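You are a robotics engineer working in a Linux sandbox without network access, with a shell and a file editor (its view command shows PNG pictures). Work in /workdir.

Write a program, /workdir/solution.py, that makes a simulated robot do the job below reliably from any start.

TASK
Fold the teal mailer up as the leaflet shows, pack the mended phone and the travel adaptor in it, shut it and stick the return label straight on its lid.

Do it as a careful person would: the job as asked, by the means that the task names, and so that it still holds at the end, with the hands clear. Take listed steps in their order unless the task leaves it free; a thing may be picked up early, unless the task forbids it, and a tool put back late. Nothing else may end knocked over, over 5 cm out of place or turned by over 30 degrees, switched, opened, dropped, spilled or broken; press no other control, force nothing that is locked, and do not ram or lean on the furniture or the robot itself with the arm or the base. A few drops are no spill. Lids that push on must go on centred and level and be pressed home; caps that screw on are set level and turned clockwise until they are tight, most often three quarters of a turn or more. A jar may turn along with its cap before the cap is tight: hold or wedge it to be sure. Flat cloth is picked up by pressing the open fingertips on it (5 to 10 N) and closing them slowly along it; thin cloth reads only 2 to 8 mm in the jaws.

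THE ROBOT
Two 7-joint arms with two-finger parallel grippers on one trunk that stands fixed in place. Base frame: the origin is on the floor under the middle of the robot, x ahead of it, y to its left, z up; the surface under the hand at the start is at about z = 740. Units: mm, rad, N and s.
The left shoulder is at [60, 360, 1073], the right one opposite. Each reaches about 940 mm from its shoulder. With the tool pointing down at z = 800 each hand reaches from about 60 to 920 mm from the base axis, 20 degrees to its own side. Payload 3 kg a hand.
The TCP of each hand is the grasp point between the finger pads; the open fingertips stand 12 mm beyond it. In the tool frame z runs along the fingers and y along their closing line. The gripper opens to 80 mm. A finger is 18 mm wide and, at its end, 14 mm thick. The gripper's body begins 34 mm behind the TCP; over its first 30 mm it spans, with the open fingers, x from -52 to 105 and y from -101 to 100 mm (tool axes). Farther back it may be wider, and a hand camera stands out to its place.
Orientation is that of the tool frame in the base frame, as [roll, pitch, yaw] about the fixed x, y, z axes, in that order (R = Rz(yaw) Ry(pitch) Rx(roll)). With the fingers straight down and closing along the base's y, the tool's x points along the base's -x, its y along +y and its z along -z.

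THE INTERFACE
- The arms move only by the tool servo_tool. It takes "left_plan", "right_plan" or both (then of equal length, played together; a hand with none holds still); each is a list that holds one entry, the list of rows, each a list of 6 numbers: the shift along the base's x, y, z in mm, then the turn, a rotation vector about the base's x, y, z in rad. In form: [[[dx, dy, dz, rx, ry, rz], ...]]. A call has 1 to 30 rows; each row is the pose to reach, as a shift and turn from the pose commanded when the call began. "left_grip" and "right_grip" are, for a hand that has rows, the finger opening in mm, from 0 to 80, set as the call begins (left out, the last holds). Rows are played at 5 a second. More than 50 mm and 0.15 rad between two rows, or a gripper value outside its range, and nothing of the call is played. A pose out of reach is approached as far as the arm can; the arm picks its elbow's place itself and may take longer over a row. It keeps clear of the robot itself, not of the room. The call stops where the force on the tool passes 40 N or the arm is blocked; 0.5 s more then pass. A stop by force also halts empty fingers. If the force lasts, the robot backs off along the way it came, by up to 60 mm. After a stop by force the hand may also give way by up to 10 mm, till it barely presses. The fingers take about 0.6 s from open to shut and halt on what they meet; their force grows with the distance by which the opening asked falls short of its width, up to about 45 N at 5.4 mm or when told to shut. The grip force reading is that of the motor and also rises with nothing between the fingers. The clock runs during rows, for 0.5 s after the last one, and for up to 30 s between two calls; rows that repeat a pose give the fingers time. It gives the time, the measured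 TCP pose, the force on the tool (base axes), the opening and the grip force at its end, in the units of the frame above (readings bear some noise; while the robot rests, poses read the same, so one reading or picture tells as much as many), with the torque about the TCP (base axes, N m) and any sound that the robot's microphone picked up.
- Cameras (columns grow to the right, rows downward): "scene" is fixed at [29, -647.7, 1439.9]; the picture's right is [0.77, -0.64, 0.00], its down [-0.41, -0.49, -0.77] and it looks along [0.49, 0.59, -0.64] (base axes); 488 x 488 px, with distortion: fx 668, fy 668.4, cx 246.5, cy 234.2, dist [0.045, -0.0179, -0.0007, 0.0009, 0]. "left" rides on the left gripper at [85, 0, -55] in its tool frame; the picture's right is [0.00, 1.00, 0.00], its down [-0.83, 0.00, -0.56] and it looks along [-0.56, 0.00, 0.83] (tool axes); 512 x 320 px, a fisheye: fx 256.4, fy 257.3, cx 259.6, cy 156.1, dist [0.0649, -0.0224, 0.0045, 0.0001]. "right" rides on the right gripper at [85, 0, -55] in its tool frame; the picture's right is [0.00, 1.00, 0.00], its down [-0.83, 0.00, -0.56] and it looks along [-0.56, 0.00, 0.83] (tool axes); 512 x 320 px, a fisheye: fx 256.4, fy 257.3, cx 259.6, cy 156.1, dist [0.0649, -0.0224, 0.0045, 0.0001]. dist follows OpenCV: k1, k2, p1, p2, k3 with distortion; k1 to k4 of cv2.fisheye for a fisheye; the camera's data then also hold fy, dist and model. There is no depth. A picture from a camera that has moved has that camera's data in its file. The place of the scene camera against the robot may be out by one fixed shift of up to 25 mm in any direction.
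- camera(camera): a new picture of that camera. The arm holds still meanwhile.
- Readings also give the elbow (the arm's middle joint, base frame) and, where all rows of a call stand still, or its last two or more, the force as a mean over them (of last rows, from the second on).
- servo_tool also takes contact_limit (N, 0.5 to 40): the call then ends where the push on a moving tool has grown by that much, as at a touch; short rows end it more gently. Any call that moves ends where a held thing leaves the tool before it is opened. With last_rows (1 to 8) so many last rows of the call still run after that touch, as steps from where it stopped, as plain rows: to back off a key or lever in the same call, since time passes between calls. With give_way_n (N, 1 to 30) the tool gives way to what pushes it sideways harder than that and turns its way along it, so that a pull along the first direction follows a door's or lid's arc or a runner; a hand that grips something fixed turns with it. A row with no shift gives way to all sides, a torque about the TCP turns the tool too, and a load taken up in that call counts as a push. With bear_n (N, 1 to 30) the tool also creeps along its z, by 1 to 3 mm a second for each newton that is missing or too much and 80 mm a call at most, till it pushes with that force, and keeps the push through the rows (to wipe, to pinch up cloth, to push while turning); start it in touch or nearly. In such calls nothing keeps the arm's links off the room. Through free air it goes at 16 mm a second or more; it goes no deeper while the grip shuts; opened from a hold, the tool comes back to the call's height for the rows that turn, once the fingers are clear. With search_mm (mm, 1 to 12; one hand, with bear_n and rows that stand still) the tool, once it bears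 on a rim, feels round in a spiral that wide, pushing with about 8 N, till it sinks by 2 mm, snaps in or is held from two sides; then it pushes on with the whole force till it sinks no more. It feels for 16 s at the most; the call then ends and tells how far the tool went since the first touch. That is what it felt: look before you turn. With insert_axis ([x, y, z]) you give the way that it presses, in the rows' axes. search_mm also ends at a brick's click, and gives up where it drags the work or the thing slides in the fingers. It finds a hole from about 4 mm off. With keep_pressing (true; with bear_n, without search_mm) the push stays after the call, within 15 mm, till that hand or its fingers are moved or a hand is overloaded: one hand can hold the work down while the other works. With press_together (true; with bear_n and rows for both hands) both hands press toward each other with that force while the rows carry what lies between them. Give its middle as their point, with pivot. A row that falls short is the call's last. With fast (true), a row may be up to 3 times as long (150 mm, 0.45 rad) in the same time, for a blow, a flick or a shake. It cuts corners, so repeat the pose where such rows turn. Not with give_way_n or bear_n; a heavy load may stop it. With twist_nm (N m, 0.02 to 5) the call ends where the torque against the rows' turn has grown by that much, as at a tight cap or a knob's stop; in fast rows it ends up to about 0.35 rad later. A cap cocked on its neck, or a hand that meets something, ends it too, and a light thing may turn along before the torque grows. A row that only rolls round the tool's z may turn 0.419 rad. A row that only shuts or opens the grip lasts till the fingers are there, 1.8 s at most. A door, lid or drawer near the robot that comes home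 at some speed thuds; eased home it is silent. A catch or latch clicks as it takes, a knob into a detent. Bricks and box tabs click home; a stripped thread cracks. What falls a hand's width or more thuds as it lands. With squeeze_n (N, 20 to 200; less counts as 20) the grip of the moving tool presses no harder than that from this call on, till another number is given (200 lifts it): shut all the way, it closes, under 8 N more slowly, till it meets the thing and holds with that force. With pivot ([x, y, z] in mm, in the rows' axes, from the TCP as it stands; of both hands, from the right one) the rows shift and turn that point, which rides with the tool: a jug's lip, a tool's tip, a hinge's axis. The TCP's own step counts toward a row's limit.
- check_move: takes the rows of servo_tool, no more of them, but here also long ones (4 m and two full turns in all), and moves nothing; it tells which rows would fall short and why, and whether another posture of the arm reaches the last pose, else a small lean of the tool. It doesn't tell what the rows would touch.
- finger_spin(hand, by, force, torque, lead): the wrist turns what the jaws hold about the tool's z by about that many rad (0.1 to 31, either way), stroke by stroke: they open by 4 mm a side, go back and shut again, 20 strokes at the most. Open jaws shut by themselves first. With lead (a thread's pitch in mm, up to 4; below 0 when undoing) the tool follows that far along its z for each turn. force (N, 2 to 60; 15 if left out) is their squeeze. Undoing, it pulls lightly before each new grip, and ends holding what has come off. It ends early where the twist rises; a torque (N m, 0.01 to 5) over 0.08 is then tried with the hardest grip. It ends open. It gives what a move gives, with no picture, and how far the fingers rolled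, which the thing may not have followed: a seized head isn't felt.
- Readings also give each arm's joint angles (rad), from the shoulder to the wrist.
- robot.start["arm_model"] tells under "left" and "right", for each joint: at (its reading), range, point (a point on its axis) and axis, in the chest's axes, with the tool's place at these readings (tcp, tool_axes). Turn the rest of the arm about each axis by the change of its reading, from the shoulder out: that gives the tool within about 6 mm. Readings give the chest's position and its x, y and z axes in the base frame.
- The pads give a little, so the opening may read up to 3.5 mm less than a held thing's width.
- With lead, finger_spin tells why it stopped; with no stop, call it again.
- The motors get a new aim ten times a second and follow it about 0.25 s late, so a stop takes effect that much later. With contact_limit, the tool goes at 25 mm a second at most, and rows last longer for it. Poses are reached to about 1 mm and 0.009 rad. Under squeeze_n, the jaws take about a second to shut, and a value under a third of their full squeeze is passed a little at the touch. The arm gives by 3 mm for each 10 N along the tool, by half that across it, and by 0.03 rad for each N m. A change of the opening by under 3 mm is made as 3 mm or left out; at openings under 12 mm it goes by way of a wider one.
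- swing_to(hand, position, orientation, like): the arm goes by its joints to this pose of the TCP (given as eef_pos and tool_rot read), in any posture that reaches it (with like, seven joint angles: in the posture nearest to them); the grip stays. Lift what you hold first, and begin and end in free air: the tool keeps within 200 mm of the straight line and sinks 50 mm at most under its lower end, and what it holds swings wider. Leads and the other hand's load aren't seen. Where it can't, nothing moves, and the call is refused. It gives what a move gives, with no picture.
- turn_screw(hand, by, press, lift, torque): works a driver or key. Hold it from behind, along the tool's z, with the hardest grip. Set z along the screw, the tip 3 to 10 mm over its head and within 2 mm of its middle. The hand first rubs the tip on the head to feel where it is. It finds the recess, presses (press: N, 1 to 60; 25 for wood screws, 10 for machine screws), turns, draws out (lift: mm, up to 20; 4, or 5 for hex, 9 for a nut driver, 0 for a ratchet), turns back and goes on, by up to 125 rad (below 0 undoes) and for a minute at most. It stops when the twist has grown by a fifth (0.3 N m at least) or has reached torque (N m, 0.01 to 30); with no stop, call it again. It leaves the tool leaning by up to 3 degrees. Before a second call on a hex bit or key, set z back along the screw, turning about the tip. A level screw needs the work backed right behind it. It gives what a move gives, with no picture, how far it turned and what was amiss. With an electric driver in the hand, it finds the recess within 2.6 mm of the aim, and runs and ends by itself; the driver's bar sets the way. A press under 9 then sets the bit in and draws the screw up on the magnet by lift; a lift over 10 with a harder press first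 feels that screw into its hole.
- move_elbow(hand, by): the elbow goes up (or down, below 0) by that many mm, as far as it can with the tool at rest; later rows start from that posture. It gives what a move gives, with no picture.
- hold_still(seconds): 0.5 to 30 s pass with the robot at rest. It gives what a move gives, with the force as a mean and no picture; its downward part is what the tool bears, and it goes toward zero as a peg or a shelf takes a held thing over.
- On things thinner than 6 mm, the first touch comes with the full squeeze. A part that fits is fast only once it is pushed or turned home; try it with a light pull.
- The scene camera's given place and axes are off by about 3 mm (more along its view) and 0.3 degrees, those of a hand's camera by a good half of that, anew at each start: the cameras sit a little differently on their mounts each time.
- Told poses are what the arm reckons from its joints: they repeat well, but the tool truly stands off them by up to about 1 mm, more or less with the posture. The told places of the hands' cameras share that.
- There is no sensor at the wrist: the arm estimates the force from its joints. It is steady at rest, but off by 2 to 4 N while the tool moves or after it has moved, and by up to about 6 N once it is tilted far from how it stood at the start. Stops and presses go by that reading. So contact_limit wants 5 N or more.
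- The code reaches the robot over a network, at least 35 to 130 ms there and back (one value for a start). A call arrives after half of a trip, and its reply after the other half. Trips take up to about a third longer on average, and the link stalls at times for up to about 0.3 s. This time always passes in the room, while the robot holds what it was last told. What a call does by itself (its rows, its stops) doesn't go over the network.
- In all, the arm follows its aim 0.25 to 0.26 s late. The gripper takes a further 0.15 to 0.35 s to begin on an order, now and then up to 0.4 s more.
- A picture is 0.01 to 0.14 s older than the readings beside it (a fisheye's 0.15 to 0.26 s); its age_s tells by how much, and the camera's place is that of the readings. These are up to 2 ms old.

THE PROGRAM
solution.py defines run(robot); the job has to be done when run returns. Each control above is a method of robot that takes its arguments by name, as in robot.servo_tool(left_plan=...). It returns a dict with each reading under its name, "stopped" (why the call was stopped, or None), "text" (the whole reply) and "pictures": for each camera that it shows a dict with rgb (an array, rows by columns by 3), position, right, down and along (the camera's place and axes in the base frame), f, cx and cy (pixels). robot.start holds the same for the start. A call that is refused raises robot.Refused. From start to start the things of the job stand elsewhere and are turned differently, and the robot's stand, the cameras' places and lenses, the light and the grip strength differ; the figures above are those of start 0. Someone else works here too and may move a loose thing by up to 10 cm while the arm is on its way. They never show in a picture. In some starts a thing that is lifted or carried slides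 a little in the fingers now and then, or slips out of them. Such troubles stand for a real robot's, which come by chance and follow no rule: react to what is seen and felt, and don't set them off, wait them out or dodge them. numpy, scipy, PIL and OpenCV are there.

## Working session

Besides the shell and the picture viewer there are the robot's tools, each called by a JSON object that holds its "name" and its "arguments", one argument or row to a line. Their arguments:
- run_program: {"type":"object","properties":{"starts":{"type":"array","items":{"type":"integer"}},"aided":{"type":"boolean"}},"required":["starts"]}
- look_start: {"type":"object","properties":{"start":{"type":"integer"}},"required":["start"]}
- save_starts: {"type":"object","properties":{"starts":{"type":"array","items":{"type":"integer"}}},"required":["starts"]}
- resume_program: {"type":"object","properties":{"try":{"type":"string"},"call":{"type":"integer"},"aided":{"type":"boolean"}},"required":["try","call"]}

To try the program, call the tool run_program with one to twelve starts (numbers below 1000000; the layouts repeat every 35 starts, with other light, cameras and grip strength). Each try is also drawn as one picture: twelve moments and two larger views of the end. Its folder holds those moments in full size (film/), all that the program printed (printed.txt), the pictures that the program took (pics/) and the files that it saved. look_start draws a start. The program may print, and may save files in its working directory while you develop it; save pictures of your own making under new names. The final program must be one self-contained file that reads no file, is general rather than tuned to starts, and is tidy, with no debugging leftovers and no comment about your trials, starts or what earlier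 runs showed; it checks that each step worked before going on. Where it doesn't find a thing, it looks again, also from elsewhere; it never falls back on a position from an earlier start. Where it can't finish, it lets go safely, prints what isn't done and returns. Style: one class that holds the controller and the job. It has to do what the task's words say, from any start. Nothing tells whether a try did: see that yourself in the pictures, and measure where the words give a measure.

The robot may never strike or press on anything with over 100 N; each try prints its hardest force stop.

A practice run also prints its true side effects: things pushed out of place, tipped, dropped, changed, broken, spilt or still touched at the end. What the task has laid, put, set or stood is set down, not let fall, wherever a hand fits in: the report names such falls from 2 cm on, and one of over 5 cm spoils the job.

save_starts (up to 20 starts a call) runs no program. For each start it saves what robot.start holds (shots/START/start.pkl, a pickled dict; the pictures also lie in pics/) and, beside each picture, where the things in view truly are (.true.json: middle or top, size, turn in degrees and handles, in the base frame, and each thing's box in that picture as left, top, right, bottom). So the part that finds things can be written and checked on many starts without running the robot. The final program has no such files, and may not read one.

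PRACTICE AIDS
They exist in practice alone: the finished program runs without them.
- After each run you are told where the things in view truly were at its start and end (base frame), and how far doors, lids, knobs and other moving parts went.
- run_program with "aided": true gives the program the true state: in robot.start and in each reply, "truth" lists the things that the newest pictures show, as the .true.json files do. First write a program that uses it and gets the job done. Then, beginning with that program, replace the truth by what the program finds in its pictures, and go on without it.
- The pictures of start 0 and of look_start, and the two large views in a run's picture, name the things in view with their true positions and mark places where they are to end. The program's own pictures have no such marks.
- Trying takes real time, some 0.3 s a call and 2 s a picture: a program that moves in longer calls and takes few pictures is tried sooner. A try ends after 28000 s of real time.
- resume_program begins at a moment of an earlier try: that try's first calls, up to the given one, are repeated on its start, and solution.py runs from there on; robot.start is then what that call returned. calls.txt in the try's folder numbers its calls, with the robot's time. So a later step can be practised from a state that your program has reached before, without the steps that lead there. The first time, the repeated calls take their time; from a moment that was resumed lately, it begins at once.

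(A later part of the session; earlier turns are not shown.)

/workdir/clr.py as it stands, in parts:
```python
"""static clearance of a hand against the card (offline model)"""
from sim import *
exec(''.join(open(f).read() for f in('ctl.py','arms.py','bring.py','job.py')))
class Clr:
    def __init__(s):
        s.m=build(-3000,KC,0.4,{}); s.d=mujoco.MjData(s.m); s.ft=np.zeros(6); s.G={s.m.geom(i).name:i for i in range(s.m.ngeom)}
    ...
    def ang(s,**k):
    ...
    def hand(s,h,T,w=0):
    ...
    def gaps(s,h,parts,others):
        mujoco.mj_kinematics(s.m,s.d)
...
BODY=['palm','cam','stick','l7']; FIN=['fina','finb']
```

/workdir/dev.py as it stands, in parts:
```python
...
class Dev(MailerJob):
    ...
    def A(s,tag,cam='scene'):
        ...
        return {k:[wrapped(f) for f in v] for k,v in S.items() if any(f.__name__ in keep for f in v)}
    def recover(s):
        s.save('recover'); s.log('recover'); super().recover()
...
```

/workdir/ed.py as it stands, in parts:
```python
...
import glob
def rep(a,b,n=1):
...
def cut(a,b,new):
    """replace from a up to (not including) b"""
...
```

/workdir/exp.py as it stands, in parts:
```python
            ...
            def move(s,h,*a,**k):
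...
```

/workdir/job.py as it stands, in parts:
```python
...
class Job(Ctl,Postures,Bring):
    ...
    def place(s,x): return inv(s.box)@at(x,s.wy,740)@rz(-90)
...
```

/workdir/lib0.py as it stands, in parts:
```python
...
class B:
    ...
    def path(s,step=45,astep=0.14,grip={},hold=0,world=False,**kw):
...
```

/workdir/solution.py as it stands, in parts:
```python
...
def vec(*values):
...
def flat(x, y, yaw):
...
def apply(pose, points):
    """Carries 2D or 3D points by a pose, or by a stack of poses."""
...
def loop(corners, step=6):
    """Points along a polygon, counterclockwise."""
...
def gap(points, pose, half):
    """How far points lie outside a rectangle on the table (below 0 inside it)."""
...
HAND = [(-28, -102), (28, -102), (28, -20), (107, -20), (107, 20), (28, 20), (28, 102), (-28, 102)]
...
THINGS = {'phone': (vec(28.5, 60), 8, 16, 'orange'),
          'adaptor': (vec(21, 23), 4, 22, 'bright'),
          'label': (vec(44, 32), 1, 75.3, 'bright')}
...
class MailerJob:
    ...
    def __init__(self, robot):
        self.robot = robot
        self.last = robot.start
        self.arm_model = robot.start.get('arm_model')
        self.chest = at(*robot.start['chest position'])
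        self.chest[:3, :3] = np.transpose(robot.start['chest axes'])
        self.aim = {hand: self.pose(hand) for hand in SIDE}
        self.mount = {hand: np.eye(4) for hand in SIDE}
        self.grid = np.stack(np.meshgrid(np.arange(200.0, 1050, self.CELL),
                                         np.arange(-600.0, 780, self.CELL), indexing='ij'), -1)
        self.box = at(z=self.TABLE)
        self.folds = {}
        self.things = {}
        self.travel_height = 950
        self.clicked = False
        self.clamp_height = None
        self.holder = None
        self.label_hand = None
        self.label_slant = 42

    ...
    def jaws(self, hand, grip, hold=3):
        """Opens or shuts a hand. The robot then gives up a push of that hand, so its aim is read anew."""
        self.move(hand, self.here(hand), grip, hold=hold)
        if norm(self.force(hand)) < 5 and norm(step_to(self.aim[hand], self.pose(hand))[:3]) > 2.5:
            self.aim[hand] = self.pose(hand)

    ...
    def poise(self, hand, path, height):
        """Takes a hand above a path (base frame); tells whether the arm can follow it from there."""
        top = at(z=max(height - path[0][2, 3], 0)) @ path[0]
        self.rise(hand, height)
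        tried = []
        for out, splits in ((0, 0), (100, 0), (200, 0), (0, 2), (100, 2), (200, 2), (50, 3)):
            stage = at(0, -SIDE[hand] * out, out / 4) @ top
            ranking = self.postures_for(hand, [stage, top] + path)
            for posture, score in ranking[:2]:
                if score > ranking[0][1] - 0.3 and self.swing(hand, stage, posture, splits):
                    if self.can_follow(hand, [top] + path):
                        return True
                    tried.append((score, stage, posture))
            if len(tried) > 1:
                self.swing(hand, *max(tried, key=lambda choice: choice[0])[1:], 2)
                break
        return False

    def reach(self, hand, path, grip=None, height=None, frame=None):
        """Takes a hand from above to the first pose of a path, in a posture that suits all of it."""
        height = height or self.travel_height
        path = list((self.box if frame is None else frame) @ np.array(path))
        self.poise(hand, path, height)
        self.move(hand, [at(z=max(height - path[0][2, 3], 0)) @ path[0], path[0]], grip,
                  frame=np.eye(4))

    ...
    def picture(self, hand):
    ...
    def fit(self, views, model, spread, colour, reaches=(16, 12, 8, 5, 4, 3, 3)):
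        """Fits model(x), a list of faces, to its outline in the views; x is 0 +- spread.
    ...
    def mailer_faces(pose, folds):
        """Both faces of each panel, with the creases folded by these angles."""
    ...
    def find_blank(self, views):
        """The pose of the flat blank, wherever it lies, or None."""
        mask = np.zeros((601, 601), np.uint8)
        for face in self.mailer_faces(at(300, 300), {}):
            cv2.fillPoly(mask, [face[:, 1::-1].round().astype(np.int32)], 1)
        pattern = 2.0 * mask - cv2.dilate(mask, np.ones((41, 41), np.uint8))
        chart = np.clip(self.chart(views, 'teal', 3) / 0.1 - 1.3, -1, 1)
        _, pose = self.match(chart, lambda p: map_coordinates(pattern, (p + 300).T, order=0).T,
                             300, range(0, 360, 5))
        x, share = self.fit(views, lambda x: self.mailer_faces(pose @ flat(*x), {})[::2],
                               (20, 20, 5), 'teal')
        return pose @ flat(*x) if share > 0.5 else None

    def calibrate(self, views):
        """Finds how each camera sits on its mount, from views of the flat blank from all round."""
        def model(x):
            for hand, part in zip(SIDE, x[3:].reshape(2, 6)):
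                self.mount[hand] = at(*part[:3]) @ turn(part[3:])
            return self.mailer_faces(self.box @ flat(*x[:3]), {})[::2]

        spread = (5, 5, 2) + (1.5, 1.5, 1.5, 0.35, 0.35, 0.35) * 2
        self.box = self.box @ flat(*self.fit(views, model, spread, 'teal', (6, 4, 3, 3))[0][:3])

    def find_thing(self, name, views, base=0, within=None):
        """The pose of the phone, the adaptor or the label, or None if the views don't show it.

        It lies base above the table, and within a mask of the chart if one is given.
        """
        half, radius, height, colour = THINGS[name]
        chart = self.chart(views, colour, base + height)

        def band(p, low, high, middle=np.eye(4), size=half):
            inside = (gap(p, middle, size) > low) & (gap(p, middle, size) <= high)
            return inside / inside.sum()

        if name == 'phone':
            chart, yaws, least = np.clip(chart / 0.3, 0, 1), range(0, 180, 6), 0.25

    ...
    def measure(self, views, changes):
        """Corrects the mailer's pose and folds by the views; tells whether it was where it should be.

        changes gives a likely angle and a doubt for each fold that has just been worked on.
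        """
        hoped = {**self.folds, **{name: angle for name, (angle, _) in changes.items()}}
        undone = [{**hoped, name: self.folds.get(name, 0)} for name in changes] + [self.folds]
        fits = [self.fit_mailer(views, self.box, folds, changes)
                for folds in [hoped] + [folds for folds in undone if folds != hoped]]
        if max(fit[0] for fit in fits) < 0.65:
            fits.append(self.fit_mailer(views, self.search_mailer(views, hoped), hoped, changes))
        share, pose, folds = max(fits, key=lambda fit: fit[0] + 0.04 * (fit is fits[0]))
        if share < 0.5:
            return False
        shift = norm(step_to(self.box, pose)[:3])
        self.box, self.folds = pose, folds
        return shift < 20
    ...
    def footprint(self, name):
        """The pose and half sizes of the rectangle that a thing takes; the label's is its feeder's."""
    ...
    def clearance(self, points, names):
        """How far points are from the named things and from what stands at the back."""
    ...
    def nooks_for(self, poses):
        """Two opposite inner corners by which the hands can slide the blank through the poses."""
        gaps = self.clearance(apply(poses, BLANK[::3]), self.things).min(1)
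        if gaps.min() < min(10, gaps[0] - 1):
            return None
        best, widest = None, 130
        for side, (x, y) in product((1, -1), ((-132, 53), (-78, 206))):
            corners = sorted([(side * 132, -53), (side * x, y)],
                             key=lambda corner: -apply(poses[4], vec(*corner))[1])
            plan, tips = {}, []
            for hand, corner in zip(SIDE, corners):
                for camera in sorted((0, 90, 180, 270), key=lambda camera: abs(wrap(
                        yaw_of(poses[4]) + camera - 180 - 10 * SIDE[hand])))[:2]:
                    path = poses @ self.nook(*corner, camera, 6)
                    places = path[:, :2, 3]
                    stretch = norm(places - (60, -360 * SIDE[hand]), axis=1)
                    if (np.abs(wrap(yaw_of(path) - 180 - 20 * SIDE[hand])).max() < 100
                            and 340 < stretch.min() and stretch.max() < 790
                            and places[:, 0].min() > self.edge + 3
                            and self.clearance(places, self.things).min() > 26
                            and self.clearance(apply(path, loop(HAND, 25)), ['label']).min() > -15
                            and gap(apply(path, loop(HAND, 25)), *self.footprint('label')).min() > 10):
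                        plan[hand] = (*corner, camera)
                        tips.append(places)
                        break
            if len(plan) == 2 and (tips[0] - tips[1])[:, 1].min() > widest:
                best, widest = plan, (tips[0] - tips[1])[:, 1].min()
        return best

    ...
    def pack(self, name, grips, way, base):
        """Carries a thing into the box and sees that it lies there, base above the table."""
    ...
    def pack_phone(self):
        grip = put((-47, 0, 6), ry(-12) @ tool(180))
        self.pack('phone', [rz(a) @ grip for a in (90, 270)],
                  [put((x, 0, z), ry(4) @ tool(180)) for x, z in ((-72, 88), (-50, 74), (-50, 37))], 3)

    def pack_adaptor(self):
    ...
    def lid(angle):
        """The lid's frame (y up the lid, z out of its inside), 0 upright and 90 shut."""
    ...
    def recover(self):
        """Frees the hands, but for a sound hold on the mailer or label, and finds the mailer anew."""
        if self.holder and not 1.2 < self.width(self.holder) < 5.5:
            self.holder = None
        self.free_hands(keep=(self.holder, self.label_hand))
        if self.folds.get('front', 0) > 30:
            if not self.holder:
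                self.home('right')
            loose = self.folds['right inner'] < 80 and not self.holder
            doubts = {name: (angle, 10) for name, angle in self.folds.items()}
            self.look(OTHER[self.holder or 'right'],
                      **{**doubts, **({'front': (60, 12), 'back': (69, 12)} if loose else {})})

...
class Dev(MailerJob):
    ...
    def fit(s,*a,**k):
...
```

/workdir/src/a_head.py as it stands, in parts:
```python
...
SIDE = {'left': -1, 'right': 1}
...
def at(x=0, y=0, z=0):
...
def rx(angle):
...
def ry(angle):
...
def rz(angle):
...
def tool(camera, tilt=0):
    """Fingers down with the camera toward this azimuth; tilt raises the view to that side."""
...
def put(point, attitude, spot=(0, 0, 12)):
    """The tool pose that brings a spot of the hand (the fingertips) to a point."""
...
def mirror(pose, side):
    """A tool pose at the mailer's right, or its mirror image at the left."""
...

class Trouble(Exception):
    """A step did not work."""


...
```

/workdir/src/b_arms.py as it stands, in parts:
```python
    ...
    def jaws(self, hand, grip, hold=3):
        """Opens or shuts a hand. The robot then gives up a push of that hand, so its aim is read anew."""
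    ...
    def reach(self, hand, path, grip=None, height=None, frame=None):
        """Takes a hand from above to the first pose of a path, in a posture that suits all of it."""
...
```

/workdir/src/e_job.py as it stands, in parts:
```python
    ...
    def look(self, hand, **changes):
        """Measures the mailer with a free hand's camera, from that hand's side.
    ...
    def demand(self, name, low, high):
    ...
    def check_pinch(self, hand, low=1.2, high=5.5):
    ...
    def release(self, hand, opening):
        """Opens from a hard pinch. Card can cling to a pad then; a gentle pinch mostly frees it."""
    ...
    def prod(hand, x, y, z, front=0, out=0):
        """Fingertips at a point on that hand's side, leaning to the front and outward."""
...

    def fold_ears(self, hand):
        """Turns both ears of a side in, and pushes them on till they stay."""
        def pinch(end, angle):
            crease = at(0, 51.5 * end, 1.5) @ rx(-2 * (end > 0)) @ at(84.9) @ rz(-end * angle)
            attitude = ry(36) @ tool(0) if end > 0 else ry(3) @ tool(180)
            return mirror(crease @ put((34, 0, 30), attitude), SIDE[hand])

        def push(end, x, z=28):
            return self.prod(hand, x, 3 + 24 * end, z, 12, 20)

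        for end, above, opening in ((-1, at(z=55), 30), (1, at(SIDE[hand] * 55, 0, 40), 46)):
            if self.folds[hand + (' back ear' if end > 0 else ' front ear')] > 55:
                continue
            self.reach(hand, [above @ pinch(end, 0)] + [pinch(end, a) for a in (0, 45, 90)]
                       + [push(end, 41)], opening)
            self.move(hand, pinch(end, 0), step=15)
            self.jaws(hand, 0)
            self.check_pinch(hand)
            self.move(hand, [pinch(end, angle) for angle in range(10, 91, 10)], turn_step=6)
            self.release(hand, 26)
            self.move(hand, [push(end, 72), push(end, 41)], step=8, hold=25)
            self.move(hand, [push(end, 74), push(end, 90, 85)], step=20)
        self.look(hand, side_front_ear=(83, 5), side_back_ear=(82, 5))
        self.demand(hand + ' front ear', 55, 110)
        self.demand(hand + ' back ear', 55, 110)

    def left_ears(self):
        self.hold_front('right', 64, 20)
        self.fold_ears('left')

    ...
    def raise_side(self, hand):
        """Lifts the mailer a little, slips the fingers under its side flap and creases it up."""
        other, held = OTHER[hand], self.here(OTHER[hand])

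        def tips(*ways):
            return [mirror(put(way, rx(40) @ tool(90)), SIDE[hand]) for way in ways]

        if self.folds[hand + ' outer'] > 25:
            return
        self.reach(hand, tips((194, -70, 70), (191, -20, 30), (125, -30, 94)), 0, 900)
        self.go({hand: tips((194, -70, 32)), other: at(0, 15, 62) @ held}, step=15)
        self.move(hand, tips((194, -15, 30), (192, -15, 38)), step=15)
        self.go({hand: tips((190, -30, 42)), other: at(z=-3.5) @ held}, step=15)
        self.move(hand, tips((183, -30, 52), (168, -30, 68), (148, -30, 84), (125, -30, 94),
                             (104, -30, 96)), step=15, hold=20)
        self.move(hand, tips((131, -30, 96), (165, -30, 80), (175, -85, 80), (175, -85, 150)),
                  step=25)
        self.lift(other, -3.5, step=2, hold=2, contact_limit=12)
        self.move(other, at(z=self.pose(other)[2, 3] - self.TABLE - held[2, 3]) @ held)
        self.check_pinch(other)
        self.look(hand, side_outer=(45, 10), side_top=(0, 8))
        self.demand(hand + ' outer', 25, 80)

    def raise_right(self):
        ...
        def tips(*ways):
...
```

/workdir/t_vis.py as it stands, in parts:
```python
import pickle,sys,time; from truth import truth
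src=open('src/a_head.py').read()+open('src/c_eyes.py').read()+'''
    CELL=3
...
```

```bash
cd /workdir && cat > e1.py <<'E'
exec(open('ed.py').read())
cut("    def fold_ears(self, hand):","    def left_ears(self):",'''    def on_ear(self, hand, end, x, z=28):
        """Fingertips placed to push the front ear (end -1) or the back ear (end 1) of a side."""
        return self.prod(hand, x, 3 + 24 * end, z, 12, 20)

    def fold_ears(self, hand):
        """Turns both ears of a side in, and pushes them on till they stay."""
        def pinch(end, angle):
            crease = at(0, 51.5 * end, 1.5) @ rx(-2 * (end > 0)) @ at(84.9) @ rz(-end * angle)
            height, attitude = (35, ry(36) @ tool(0)) if end > 0 else (30, ry(3) @ tool(180))
            return mirror(crease @ put((34, 0, height), attitude), SIDE[hand])

        for ear, end, above, opening in ((hand + ' front ear', -1, at(z=55), 30),
                                         (hand + ' back ear', 1, at(SIDE[hand] * 55, 0, 35), 46)):
            if self.folds[ear] > 55:
                continue
            first = self.folds[ear] if self.folds[ear] > 12 else 0
            turns = [pinch(end, angle) for angle in np.linspace(first, 90, 10)]
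            push = [self.on_ear(hand, end, x) for x in (72, 41)]
            self.reach(hand, [above @ turns[0]] + turns[::3] + push, opening)
            self.move(hand, turns[0], step=15)
            self.jaws(hand, 0)
            self.check_pinch(hand)
            self.folds[ear] = max(first, 20)
            self.move(hand, turns[1:], turn_step=6)
            self.release(hand, 26)
            self.move(hand, push, step=8, hold=25)
            self.folds[ear] = 83
            self.move(hand, [self.on_ear(hand, end, 74), self.on_ear(hand, end, 90, 85)], step=20)
        self.look(hand, side_front_ear=(83, 5), side_back_ear=(82, 5))
        self.demand(hand + ' front ear', 55, 110)
        self.demand(hand + ' back ear', 55, 110)

    def push_ears(self, hand):
        """Pushes a side's ears in once more: they creep out, and the side flap jams under them."""
        self.reach(hand, [self.on_ear(hand, 1, 130, 70), self.on_ear(hand, 1, 68),
                          self.on_ear(hand, -1, 68)], 0)
        for end in (1, -1):
            self.move(hand, self.on_ear(hand, end, 130), step=20)
            self.move(hand, self.on_ear(hand, end, 68), step=8, hold=20)
            self.move(hand, self.on_ear(hand, end, 130), step=20)

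''')
rep("""        if self.folds[hand + ' outer'] > 25:
            return
        self.reach(hand, tips(""","""        if self.folds[hand + ' outer'] > 25:
            return
        if hand == 'left' or self.folds[hand + ' top'] > 15:
            self.push_ears(hand)
        self.reach(hand, tips(""")
rep("""        self.check_pinch(other)
        self.look(hand, side_outer=(45, 10), side_top=(0, 8))
""","""        self.check_pinch(other)
        self.folds[hand + ' top'] = 35  # the flap bends there if its first crease has not given
        self.look(hand, side_outer=(45, 10), side_top=(0, 10))
""")
rep("""    def recover(s):""","""    def push_ears(s,hand):
        s.A('before push'); super().push_ears(hand); s.A('after push')
    def recover(s):""")
E
python3 e1.py && ls runs/*140_start24/*.pkl | grep -v see_ | tr '\n' ' ' && python3 mk2.py raise_left roll_left 140_start24
```

```text
runs/140_start24/bring_blank.pkl runs/140_start24/calls.pkl runs/140_start24/clamp_left.pkl runs/140_start24/clear_table.pkl runs/140_start24/end.pkl runs/140_start24/fold_back.pkl runs/140_start24/fold_front.pkl runs/140_start24/left_ears.pkl runs/140_start24/raise_left.pkl runs/140_start24/raise_left_.pkl runs/140_start24/raise_left__.pkl runs/140_start24/raise_right.pkl runs/140_start24/recover.pkl runs/140_start24/recover_.pkl runs/140_start24/right_ears.pkl runs/140_start24/roll_left.pkl runs/140_start24/roll_left_.pkl runs/140_start24/roll_left__.pkl runs/140_start24/roll_right.pkl runs/140_start24/survey.pkl resume 140_start24 call 342 248812
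```

{"name": "resume_program", "arguments": {
  "try": "140_start24",
  "call": 342,
  "aided": true
}}

```text
start 24: the program ran to its end; ended at 664 s after 60 calls; force stops 3, the hardest at 55 N; side effects: ret box front is still touched; picture: runs/141_start24/film.png
truly, at the start (base frame, mm): teal mailer middle [448.0, 14.0, 741.0], turned -108.0 degrees; mended phone middle [617.0, 235.0, 748.0], turned -118.0 degrees; teal mailer inside top [452.0, 13.0, 743.0], turned -108.0 degrees; travel adaptor middle [721.0, 362.0, 751.0], turned -3.0 degrees; return label middle [626.0, -360.0, 815.0], turned -86.0 degrees; teal mailer right lid wing middle [574.0, -132.0, 741.0], turned to 0.0 degrees (shut 90.0, open 0.0); label feeder middle [677.0, -357.0, 777.0], turned -86.0 degrees; teal mailer tuck flap middle [679.0, -60.0, 741.0], turned to -0.0 degrees (shut 90.0, open 0.0); teal mailer lid middle [605.0, -36.0, 741.0], turned to -0.0 degrees (shut 90.0, open 0.0); teal mailer right back ear middle [493.0, -113.0, 741.0], turned to 0.0 degrees (shut 90.0, open 0.0); teal mailer left inner wall middle [506.0, 194.0, 741.0], turned to -0.0 degrees (shut 90.0, open 0.0); teal mailer left wall top middle [496.0, 161.0, 741.0], turned to -0.0 degrees (shut 90.0, open 0.0); teal mailer back wall middle [527.0, -12.0, 741.0], turned to -0.0 degrees (shut 90.0, open 0.0); teal mailer left back ear middle [559.0, 91.0, 741.0], turned to 0.0 degrees (shut 90.0, open 0.0); teal mailer left outer wall middle [485.0, 128.0, 741.0], turned to -0.0 degrees (shut 90.0, open 0.0); teal mailer left lid wing middle [635.0, 59.0, 741.0], turned to 0.0 degrees (shut 90.0, open 0.0)
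truly, at the end (base frame, mm): teal mailer middle [530.0, 78.0, 742.0], turned -90.0 degrees; mended phone middle [666.0, 477.0, 748.0], turned -89.0 degrees; travel adaptor middle [721.0, 362.0, 751.0], turned -3.0 degrees; return label middle [626.0, -360.0, 815.0], turned -86.0 degrees; teal mailer front wall middle [479.0, 77.0, 773.0], turned to 90.1 degrees (shut 90.0, open 0.0); teal mailer right inner wall middle [531.0, -4.0, 774.0], turned to 90.2 degrees (shut 90.0, open 0.0); teal mailer right wall top middle [531.0, -8.0, 805.0], turned to 89.1 degrees (shut 90.0, open 0.0); teal mailer right outer wall middle [531.0, -11.0, 773.0], turned to 89.6 degrees (shut 90.0, open 0.0); teal mailer right back ear middle [560.0, -7.0, 772.0], turned to 89.4 degrees (shut 90.0, open 0.0); teal mailer back wall middle [582.0, 78.0, 773.0], turned to 89.3 degrees (shut 90.0, open 0.0); teal mailer left lid wing middle [561.0, 157.0, 855.0], turned to 83.7 degrees (shut 90.0, open 0.0); teal mailer tuck flap middle [587.0, 78.0, 932.0], turned to 0.2 degrees (shut 90.0, open 0.0); teal mailer right lid wing middle [587.0, -22.0, 854.0], turned to -5.0 degrees (shut 90.0, open 0.0); teal mailer lid middle [584.0, 78.0, 855.0], turned to -1.2 degrees (shut 90.0, open 0.0); teal mailer left front ear middle [501.0, 162.0, 772.0], turned to 89.4 degrees (shut 90.0, open 0.0); teal mailer left inner wall middle [530.0, 159.0, 774.0], turned to 88.9 degrees (shut 90.0, open 0.0)
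truly, parts that move: teal mailer right lid wing turns from 90 (shut) to 0 (open) degrees: 0 at the start, -16.9 to 0.2 on the way, -5 at the end; teal mailer tuck flap turns from 90 (shut) to 0 (open) degrees: -0 at the start, -0 to 0.2 on the way, 0.2 at the end; teal mailer lid turns from 90 (shut) to 0 (open) degrees: -0 at the start, -1.4 to 7 on the way, -1.2 at the end; teal mailer right back ear turns from 90 (shut) to 0 (open) degrees: 0 at the start, -2.4 to 146.7 on the way, 89.4 at the end; teal mailer left inner wall turns from 90 (shut) to 0 (open) degrees: -0 at the start, -0 to 110.1 on the way, 88.9 at the end; teal mailer left wall top turns from 90 (shut) to 0 (open) degrees: -0 at the start, -0.1 to 99.4 on the way, 90.5 at the end; teal mailer back wall turns from 90 (shut) to 0 (open) degrees: -0 at the start, -0.1 to 138.6 on the way, 89.3 at the end; teal mailer left back ear turns from 90 (shut) to 0 (open) degrees: 0 at the start, 0 to 145.9 on the way, 89.4 at the end
The mailer is folded, packed, shut and labelled.
```

```bash
cd /workdir && cut -c1-250 runs/*141_start24/log.txt; cat > t_ear.py <<'E'
from clr import *
c=Clr()
exec(open('src/a_head.py').read().split('class Trouble')[0])
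def prod(x,y,z,front,out): return put((x,y,z),ry(out)@rx(front)@tool(270))
for end,y,z,front,out in((1,27,28,12,20),(1,24,28,22,20),(1,24,28,28,20),(1,22,32,25,20),(1,22,32,25,30),(1,20,32,22,30),(-1,-21,28,12,20),(-1,-21,32,12,20),(-1,-21,32,8,20)):
    for others in (['F'],['rfe'] if end>0 else ['rbe'],['L','rW','B']):
      o=[]
      for x in (130,115,100,85,68):
        best=[]
        for j in range(5):
            c.ang(F=90+j*.01,B=90,rfe=75+j*.013,rbe=80,lfe=83,lbe=83,L=j*.011)
            c.hand('right',prod(x+j*.01,y,z,front,out),0); best+=[g for g in c.gaps('right',BODY+FIN,others) if g[0]!=0]
        g=min(best); o.append(f'{g[0]:.0f}{g[1][0]}')
      print((end,y,z,front,out),others[0],*o,end=' | ')
    print()
E
python3 t_ear.py
```

```text
[342] == raise_left 552 0
[350] before push F=89.6 b=88.5 lfe=68.6 lbe=76.8 rfe=89.4 rbe=89.4 rw=-5.1 ro=89.5 rt=89.2 ri=90.1 (-2.0 -1.0 0.0) l[-289.8    9.8  228.5] F2 w58 r[ 54.1 -50.9  39.4] F2 w3
[361] after push F=89.6 lfe=88.2 lbe=84.9 rfe=89.4 rbe=89.4 ro=89.5 rt=89.2 ri=90.2 (-2.0 -1.0 0.0) l[-130.4  -20.6   27.8] F1 w0 r[ 54.  -51.4  39.6] F1 w3
[377] measure True 0.76 [0.38, 0.53, 0.39] (-2.0 -1.0 0.0) -> (0.5 0.9 -0.1) left front ear=83/88 left wing=-2/41
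[377] == roll_left 616 165
[393] # ['heard: click']
[402] measure True 0.75 [] (-0.5 1.9 -0.1) -> (0.6 1.9 0.3) left wing=-2/84 left inner=90/89
(1, 27, 28, 12, 20) F 42c 28c 15c 7c 3c | (1, 27, 28, 12, 20) rfe 28f 21f 15c 8c 4c | (1, 27, 28, 12, 20) L 11p 11p 9l 4l 3l | 
(1, 24, 28, 22, 20) F 40c 26c 13c 6c 6c | (1, 24, 28, 22, 20) rfe 24f 14f 11f 7c 7f | (1, 24, 28, 22, 20) L 28p 26f 18f 18f 18f | 
(1, 24, 28, 28, 20) F 35p 25c 13c 9c 9c | (1, 24, 28, 28, 20) rfe 22f 11f 8f 6f 3f | (1, 24, 28, 28, 20) L 34p 27f 19f 18f 18f | 
(1, 22, 32, 25, 20) F 40c 27c 14c 10c 10c | (1, 22, 32, 25, 20) rfe 22f 12f 10f 7f 5f | (1, 22, 32, 25, 20) L 33p 28f 21f 20f 20f | 
(1, 22, 32, 25, 30) F 42c 30c 18c 10c 10c | (1, 22, 32, 25, 30) rfe 25f 15f 10f 7f 3f | (1, 22, 32, 25, 30) L 33p 29f 21f 20f 20f | 
(1, 20, 32, 22, 30) F 45c 33c 21c 12c 10c | (1, 20, 32, 22, 30) rfe 25f 14f 10f 7f 3f | (1, 20, 32, 22, 30) L 32p 30f 23f 22f 22f | 
(-1, -21, 28, 12, 20) F 24p 19p 13f 10p 5p | (-1, -21, 28, 12, 20) rbe 30f 20f 17f 17f 19f | (-1, -21, 28, 12, 20) L 50c 50c 50c 50c 50c | 
(-1, -21, 32, 12, 20) F 28p 23p 13f 12f 8p | (-1, -21, 32, 12, 20) rbe 30f 20f 17f 17f 19f | (-1, -21, 32, 12, 20) L 50c 50c 50c 50c 50c | 
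(-1, -21, 32, 8, 20) F 30p 24f 16f 14f 11p | (-1, -21, 32, 8, 20) rbe 30f 20f 17f 17f 18f | (-1, -21, 32, 8, 20) L 50c 48l 44l 43l 42l | 
```

```bash
cd /workdir && cat > e1.py <<'E'
exec(open('ed.py').read())
cut("    def on_ear(self, hand, end, x, z=28):","    def fold_ears(self, hand):","")
rep("""        for ear, end, above, opening in (""","""        def push(end, x, z=28):
            return self.prod(hand, x, 3 + 24 * end, z, 12, 20)

        for ear, end, above, opening in (""")
rep("""            push = [self.on_ear(hand, end, x) for x in (72, 41)]
            self.reach(hand, [above @ turns[0]] + turns[::3] + push, opening)
""","""            self.reach(hand, [above @ turns[0], *turns[::3], push(end, 41)], opening)
""")
rep("self.move(hand, push, step=8, hold=25)","self.move(hand, [push(end, 72), push(end, 41)], step=8, hold=25)")
rep("[self.on_ear(hand, end, 74), self.on_ear(hand, end, 90, 85)]","[push(end, 74), push(end, 90, 85)]")
cut("        self.reach(hand, [self.on_ear(hand, 1, 130, 70)","    def left_ears(self):","""        def push(end, x, z=32):
            return self.prod(hand, x, 22 * end, z, 19 + 8 * end, 20)

        self.reach(hand, [push(-1, 130, 70), push(-1, 68), push(1, 130), push(1, 68)], 0)
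        for end in (-1, 1):
            self.move(hand, push(end, 130), step=20)
            self.move(hand, push(end, 68), step=8, hold=20)
            self.move(hand, push(end, 130), step=20)
        self.move(hand, push(-1, 150, 50), step=20)

""")
E
python3 e1.py && python3 mk2.py raise_left open_lid 140_start24
```

```text
resume 140_start24 call 342 248812
```

{"name": "resume_program", "arguments": {
  "try": "140_start24",
  "call": 342,
  "aided": true
}}

```text
start 24: the program ran to its end; ended at 690 s after 73 calls; force stops 0; side effects: ret box front is still touched; picture: runs/142_start24/film.png
truly, at the start (base frame, mm): teal mailer middle [448.0, 14.0, 741.0], turned -108.0 degrees; mended phone middle [617.0, 235.0, 748.0], turned -118.0 degrees; teal mailer inside top [452.0, 13.0, 743.0], turned -108.0 degrees; travel adaptor middle [721.0, 362.0, 751.0], turned -3.0 degrees; return label middle [626.0, -360.0, 815.0], turned -86.0 degrees; teal mailer right lid wing middle [574.0, -132.0, 741.0], turned to 0.0 degrees (shut 90.0, open 0.0); label feeder middle [677.0, -357.0, 777.0], turned -86.0 degrees; teal mailer tuck flap middle [679.0, -60.0, 741.0], turned to -0.0 degrees (shut 90.0, open 0.0); teal mailer lid middle [605.0, -36.0, 741.0], turned to -0.0 degrees (shut 90.0, open 0.0); teal mailer right back ear middle [493.0, -113.0, 741.0], turned to 0.0 degrees (shut 90.0, open 0.0); teal mailer left inner wall middle [506.0, 194.0, 741.0], turned to -0.0 degrees (shut 90.0, open 0.0); teal mailer left wall top middle [496.0, 161.0, 741.0], turned to -0.0 degrees (shut 90.0, open 0.0); teal mailer back wall middle [527.0, -12.0, 741.0], turned to -0.0 degrees (shut 90.0, open 0.0); teal mailer left back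 ear middle [559.0, 91.0, 741.0], turned to 0.0 degrees (shut 90.0, open 0.0); teal mailer left outer wall middle [485.0, 128.0, 741.0], turned to -0.0 degrees (shut 90.0, open 0.0); teal mailer left lid wing middle [635.0, 59.0, 741.0], turned to 0.0 degrees (shut 90.0, open 0.0)
truly, at the end (base frame, mm): teal mailer middle [530.0, 77.0, 742.0], turned -90.0 degrees; mended phone middle [666.0, 477.0, 748.0], turned -89.0 degrees; teal mailer inside top [534.0, 77.0, 743.0], turned -90.0 degrees; travel adaptor middle [721.0, 362.0, 751.0], turned -3.0 degrees; return label middle [626.0, -360.0, 815.0], turned -86.0 degrees; teal mailer front wall middle [479.0, 77.0, 773.0], turned to 90.1 degrees (shut 90.0, open 0.0); teal mailer right inner wall middle [530.0, -5.0, 774.0], turned to 90.3 degrees (shut 90.0, open 0.0); teal mailer right wall top middle [531.0, -8.0, 805.0], turned to 89.1 degrees (shut 90.0, open 0.0); teal mailer right outer wall middle [530.0, -12.0, 773.0], turned to 89.6 degrees (shut 90.0, open 0.0); teal mailer right back ear middle [560.0, -8.0, 772.0], turned to 89.4 degrees (shut 90.0, open 0.0); teal mailer back wall middle [582.0, 77.0, 773.0], turned to 89.2 degrees (shut 90.0, open 0.0); teal mailer left inner wall middle [530.0, 158.0, 774.0], turned to 89.1 degrees (shut 90.0, open 0.0); teal mailer left wall top middle [530.0, 162.0, 805.0], turned to 90.2 degrees (shut 90.0, open 0.0); teal mailer left outer wall middle [530.0, 165.0, 773.0], turned to 89.6 degrees (shut 90.0, open 0.0); teal mailer right lid wing middle [620.0, -23.0, 838.0], turned to -5.0 degrees (shut 90.0, open 0.0); teal mailer lid middle [618.0, 77.0, 840.0], turned to -43.9 degrees (shut 90.0, open 0.0)
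truly, parts that move: teal mailer right lid wing turns from 90 (shut) to 0 (open) degrees: 0 at the start, -5.1 to 0 on the way, -5 at the end; teal mailer tuck flap turns from 90 (shut) to 0 (open) degrees: -0 at the start, -0.2 to 0.2 on the way, -0.2 at the end; teal mailer lid turns from 90 (shut) to 0 (open) degrees: -0 at the start, -44 to -0 on the way, -43.9 at the end; teal mailer right back ear turns from 90 (shut) to 0 (open) degrees: 0 at the start, 0 to 89.4 on the way, 89.4 at the end; teal mailer left inner wall turns from 90 (shut) to 0 (open) degrees: -0 at the start, -0 to 109.9 on the way, 89.1 at the end; teal mailer left wall top turns from 90 (shut) to 0 (open) degrees: -0 at the start, -0 to 99.4 on the way, 90.2 at the end; teal mailer back wall turns from 90 (shut) to 0 (open) degrees: -0 at the start, -0 to 89.4 on the way, 89.2 at the end; teal mailer left back ear turns from 90 (shut) to 0 (open) degrees: 0 at the start, 0 to 135.6 on the way, 89.4 at the end
The mailer is folded, packed, shut and labelled.
```

```bash
cd /workdir && cut -c1-250 runs/*142_start24/log.txt
```

```text
[342] == raise_left 552 0
[350] before push F=89.9 b=88.6 lfe=68.6 lbe=76.8 rfe=89.4 rbe=89.4 rw=-5.1 ro=89.6 rt=89.2 ri=90.2 (-3.0 -1.0 0.0) l[-289.9    9.7  228.7] F3 w58 r[ 54.9 -51.2  39.3] F2 w3
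[362] after push F=89.8 lfe=87.7 lbe=84.9 rfe=89.4 rbe=89.4 ro=89.6 rt=89.2 ri=90.2 (-3.0 -1.0 0.0) l[-150.3  -22.1   49.8] F1 w0 r[ 54.7 -51.4  39.4] F0 w3
[378] measure True 0.94 [0.55, 0.7, 0.55] (-3.0 0.0 0.0) -> (0.8 1.6 -0.0) left front ear=83/88
[378] == roll_left 617 160
[394] # ['heard: click']
[403] measure True 0.95 [] (0.8 1.6 -0.0) -> (1.2 1.5 0.1)
[403] == open_lid 670 308
[415] measure True 0.87 [0.61, 0.61] (1.2 1.5 0.1) -> (1.3 2.3 0.3)
```

```bash
cd /workdir && cat > e1.py <<'E'
exec(open('ed.py').read())
rep("""    def push_ears(s,hand):
        s.A('before push'); super().push_ears(hand); s.A('after push')
""","")
rep('''"""Opens or shuts a hand. The robot then gives up a push of that hand, so its aim is read anew."""''','''"""Opens or shuts a hand. That ends a push of the hand, so its aim is read anew."""''')
rep('''"""Frees the hands, but for a sound hold on the mailer or label, and finds the mailer anew."""''','''"""Frees the hands, but for a sound hold on mailer or label, and finds the mailer anew."""''')
rep('''"""Takes a hand above a path (base frame); tells whether the arm can follow it from there."""''','''"""Takes a hand above a path (base frame); tells whether the arm can follow it."""''')
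rep('''"""Takes a hand from above to the first pose of a path, in a posture that suits all of it."""''','''"""Takes a hand from above to the start of a path, in a posture that suits all of it."""''')
rep('''"""Corrects the mailer's pose and folds by the views; tells whether it was where it should be.''','''"""Corrects the mailer's pose and folds by the views; tells whether it was in its place.''')
rep("""        self.things = {}
""","""        self.things = {}
        self.edge = self.end = self.top = self.room = None
        self.left_line = self.right_line = self.turn_spot = None
""")
rep("""                               (20, 20, 5), 'teal')""","""                            (20, 20, 5), 'teal')""")
E
python3 e1.py; cat > mkfinal.sh <<'E'
cat src/*.py | sed "s/robot.start.get('arm_model')/robot.start['arm_model']/" > solution.py
E
sh mkfinal.sh; awk 'length>100{print FILENAME":"NR": "$0}' solution.py; python3 - <<'E'
import ast,re
s=open('/workdir/solution.py').read(); t=ast.parse(s)
for n in ast.walk(t):
    if isinstance(n,ast.FunctionDef) and len(re.findall(r'\b'+n.name+r'\b',s))<2: print('unused',n.name)
    if isinstance(n,ast.FunctionDef):
        names=[x.id for x in ast.walk(n) if isinstance(x,ast.Name) and isinstance(x.ctx,ast.Load)]
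        for a in n.args.args:
            if a.arg not in names and a.arg!='self': print('unused arg',n.name,a.arg)
        for x in ast.walk(n):
            if isinstance(x,ast.Name) and isinstance(x.ctx,ast.Store) and x.id not in names and x.id!='_': print('unused var',n.name,x.id)
E
```

```text
solution.py:345:         first = joints = (joints - (low + high) / 2 + np.pi) % (2 * np.pi) - np.pi + (low + high) / 2
solution.py:675:             views, lambda x: self.mailer_faces(pose @ flat(*x[:3]), dict(zip(names, guess + x[3:]))),
solution.py:717:             poses[hand] = at(*shoulder + out * min(1, 670 / norm(out)), height) @ tool(azimuth, tilt)
solution.py:777:         """The pose and half sizes of the rectangle that a thing takes; the label's is its feeder's."""
solution.py:816:                 self.reach(hand, [at(x, -SIDE[hand] * y, 1060) @ tool(180, 20)], 80, frame=np.eye(4))
solution.py:973:                             and gap(apply(path, loop(HAND, 25)), *self.footprint('label')).min() > 10):
solution.py:995:                     heappush(queue, (strokes + away, len(done), strokes, state, (*place, rest), first))
solution.py:1355:         self.move(hand, [push(195, 55, 35), push(165, 80, 28), push(135, 95, 22), push(112, 95, 22)],
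solution.py:1371:         """Squeezes a side wall flat. Its tab scrapes over the base, so that can take several goes."""
solution.py:1469:                   [put((x, 0, z), ry(4) @ tool(180)) for x, z in ((-72, 88), (-50, 74), (-50, 37))], 3)
solution.py:1490:             return mirror(put(apply(self.lid(angle) @ crease, vec(0, out, ahead)), attitude, finger),
solution.py:1713:             lambda x: [apply(place @ flat(*x[:3]) @ at(y=32) @ rx(-12 - x[3]) @ at(y=-32), outline)],
unused run
unused __init__
unused var find_thing radius
```

```bash
cd /workdir && cat > e1.py <<'E'
exec(open('ed.py').read())
rep("""        first = joints = (joints - (low + high) / 2 + np.pi) % (2 * np.pi) - np.pi + (low + high) / 2
""","""        middle = (low + high) / 2
        first = joints = (joints - middle + np.pi) % (2 * np.pi) - np.pi + middle
""")
rep("""        x, share = self.fit(
            views, lambda x: self.mailer_faces(pose @ flat(*x[:3]), dict(zip(names, guess + x[3:]))),
            spread, 'teal')
        return share, pose @ flat(*x[:3]), dict(zip(names, guess + x[3:]))
""","""
        def state(x):
            return pose @ flat(*x[:3]), dict(zip(names, guess + x[3:]))

        x, share = self.fit(views, lambda x: self.mailer_faces(*state(x)), spread, 'teal')
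        return share, *state(x)
""")
rep("""            poses[hand] = at(*shoulder + out * min(1, 670 / norm(out)), height) @ tool(azimuth, tilt)
""","""            place = shoulder + out * min(1, 670 / norm(out))
            poses[hand] = at(*place, height) @ tool(azimuth, tilt)
""")
rep("The pose and half sizes of the rectangle that a thing takes; the label's is its feeder's.","The pose and half sizes of the rectangle that a thing takes, or the label's feeder.")
rep("""                self.reach(hand, [at(x, -SIDE[hand] * y, 1060) @ tool(180, 20)], 80, frame=np.eye(4))
""","""                lookout = at(x, -SIDE[hand] * y, 1060) @ tool(180, 20)
                self.reach(hand, [lookout], 80, frame=np.eye(4))
""")
rep("""                    places = path[:, :2, 3]
""","""                    places, body = path[:, :2, 3], apply(path, loop(HAND, 25))
""")
rep("""                            and self.clearance(apply(path, loop(HAND, 25)), ['label']).min() > -15
                            and gap(apply(path, loop(HAND, 25)), *self.footprint('label')).min() > 10):
""","""                            and self.clearance(body, ['label']).min() > -15
                            and gap(body, *self.footprint('label')).min() > 10):
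""")
rep("""                    heappush(queue, (strokes + away, len(done), strokes, state, (*place, rest), first))
""","""                    heappush(queue,
                             (strokes + away, len(done), strokes, state, (*place, rest), first))
""")
rep("""        self.move(hand, [push(195, 55, 35), push(165, 80, 28), push(135, 95, 22), push(112, 95, 22)],
                  step=15)
""","""        self.move(hand, [push(195, 55, 35), push(165, 80, 28), push(135, 95, 22),
                         push(112, 95, 22)], step=15)
""")
rep("Squeezes a side wall flat. Its tab scrapes over the base, so that can take several goes.","Squeezes a side wall flat; as its tab scrapes over the base, in several goes.")
rep("""        self.pack('phone', [rz(a) @ grip for a in (90, 270)],
                  [put((x, 0, z), ry(4) @ tool(180)) for x, z in ((-72, 88), (-50, 74), (-50, 37))], 3)
""","""        way = [put((x, 0, z), ry(4) @ tool(180)) for x, z in ((-72, 88), (-50, 74), (-50, 37))]
        self.pack('phone', [rz(a) @ grip for a in (90, 270)], way, 3)
""")
rep("""            return mirror(put(apply(self.lid(angle) @ crease, vec(0, out, ahead)), attitude, finger),
                          SIDE[hand])
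""","""            point = apply(self.lid(angle) @ crease, vec(0, out, ahead))
            return mirror(put(point, attitude, finger), SIDE[hand])
""")
rep("""        x, share = self.fit(
            [self.picture('left')],
            lambda x: [apply(place @ flat(*x[:3]) @ at(y=32) @ rx(-12 - x[3]) @ at(y=-32), outline)],
            (6, 6, 8, 4), 'bright', (12, 9, 6, 4, 3, 3))
""","""
        def model(x):
            return [apply(place @ flat(*x[:3]) @ at(y=32) @ rx(-12 - x[3]) @ at(y=-32), outline)]

        x, share = self.fit([self.picture('left')], model, (6, 6, 8, 4), 'bright',
                            (12, 9, 6, 4, 3, 3))
""")
rep("""        half, radius, height, colour = THINGS[name]
        chart = self.chart(views, colour, base + height)""","""        half, _, height, colour = THINGS[name]
        chart = self.chart(views, colour, base + height)""")
E
python3 e1.py; sh mkfinal.sh; awk 'length>100{print FILENAME":"NR": "$0}' solution.py; python3 -c "import solution"; cp solution.py final_v1.py
```

```text
(no output)
```

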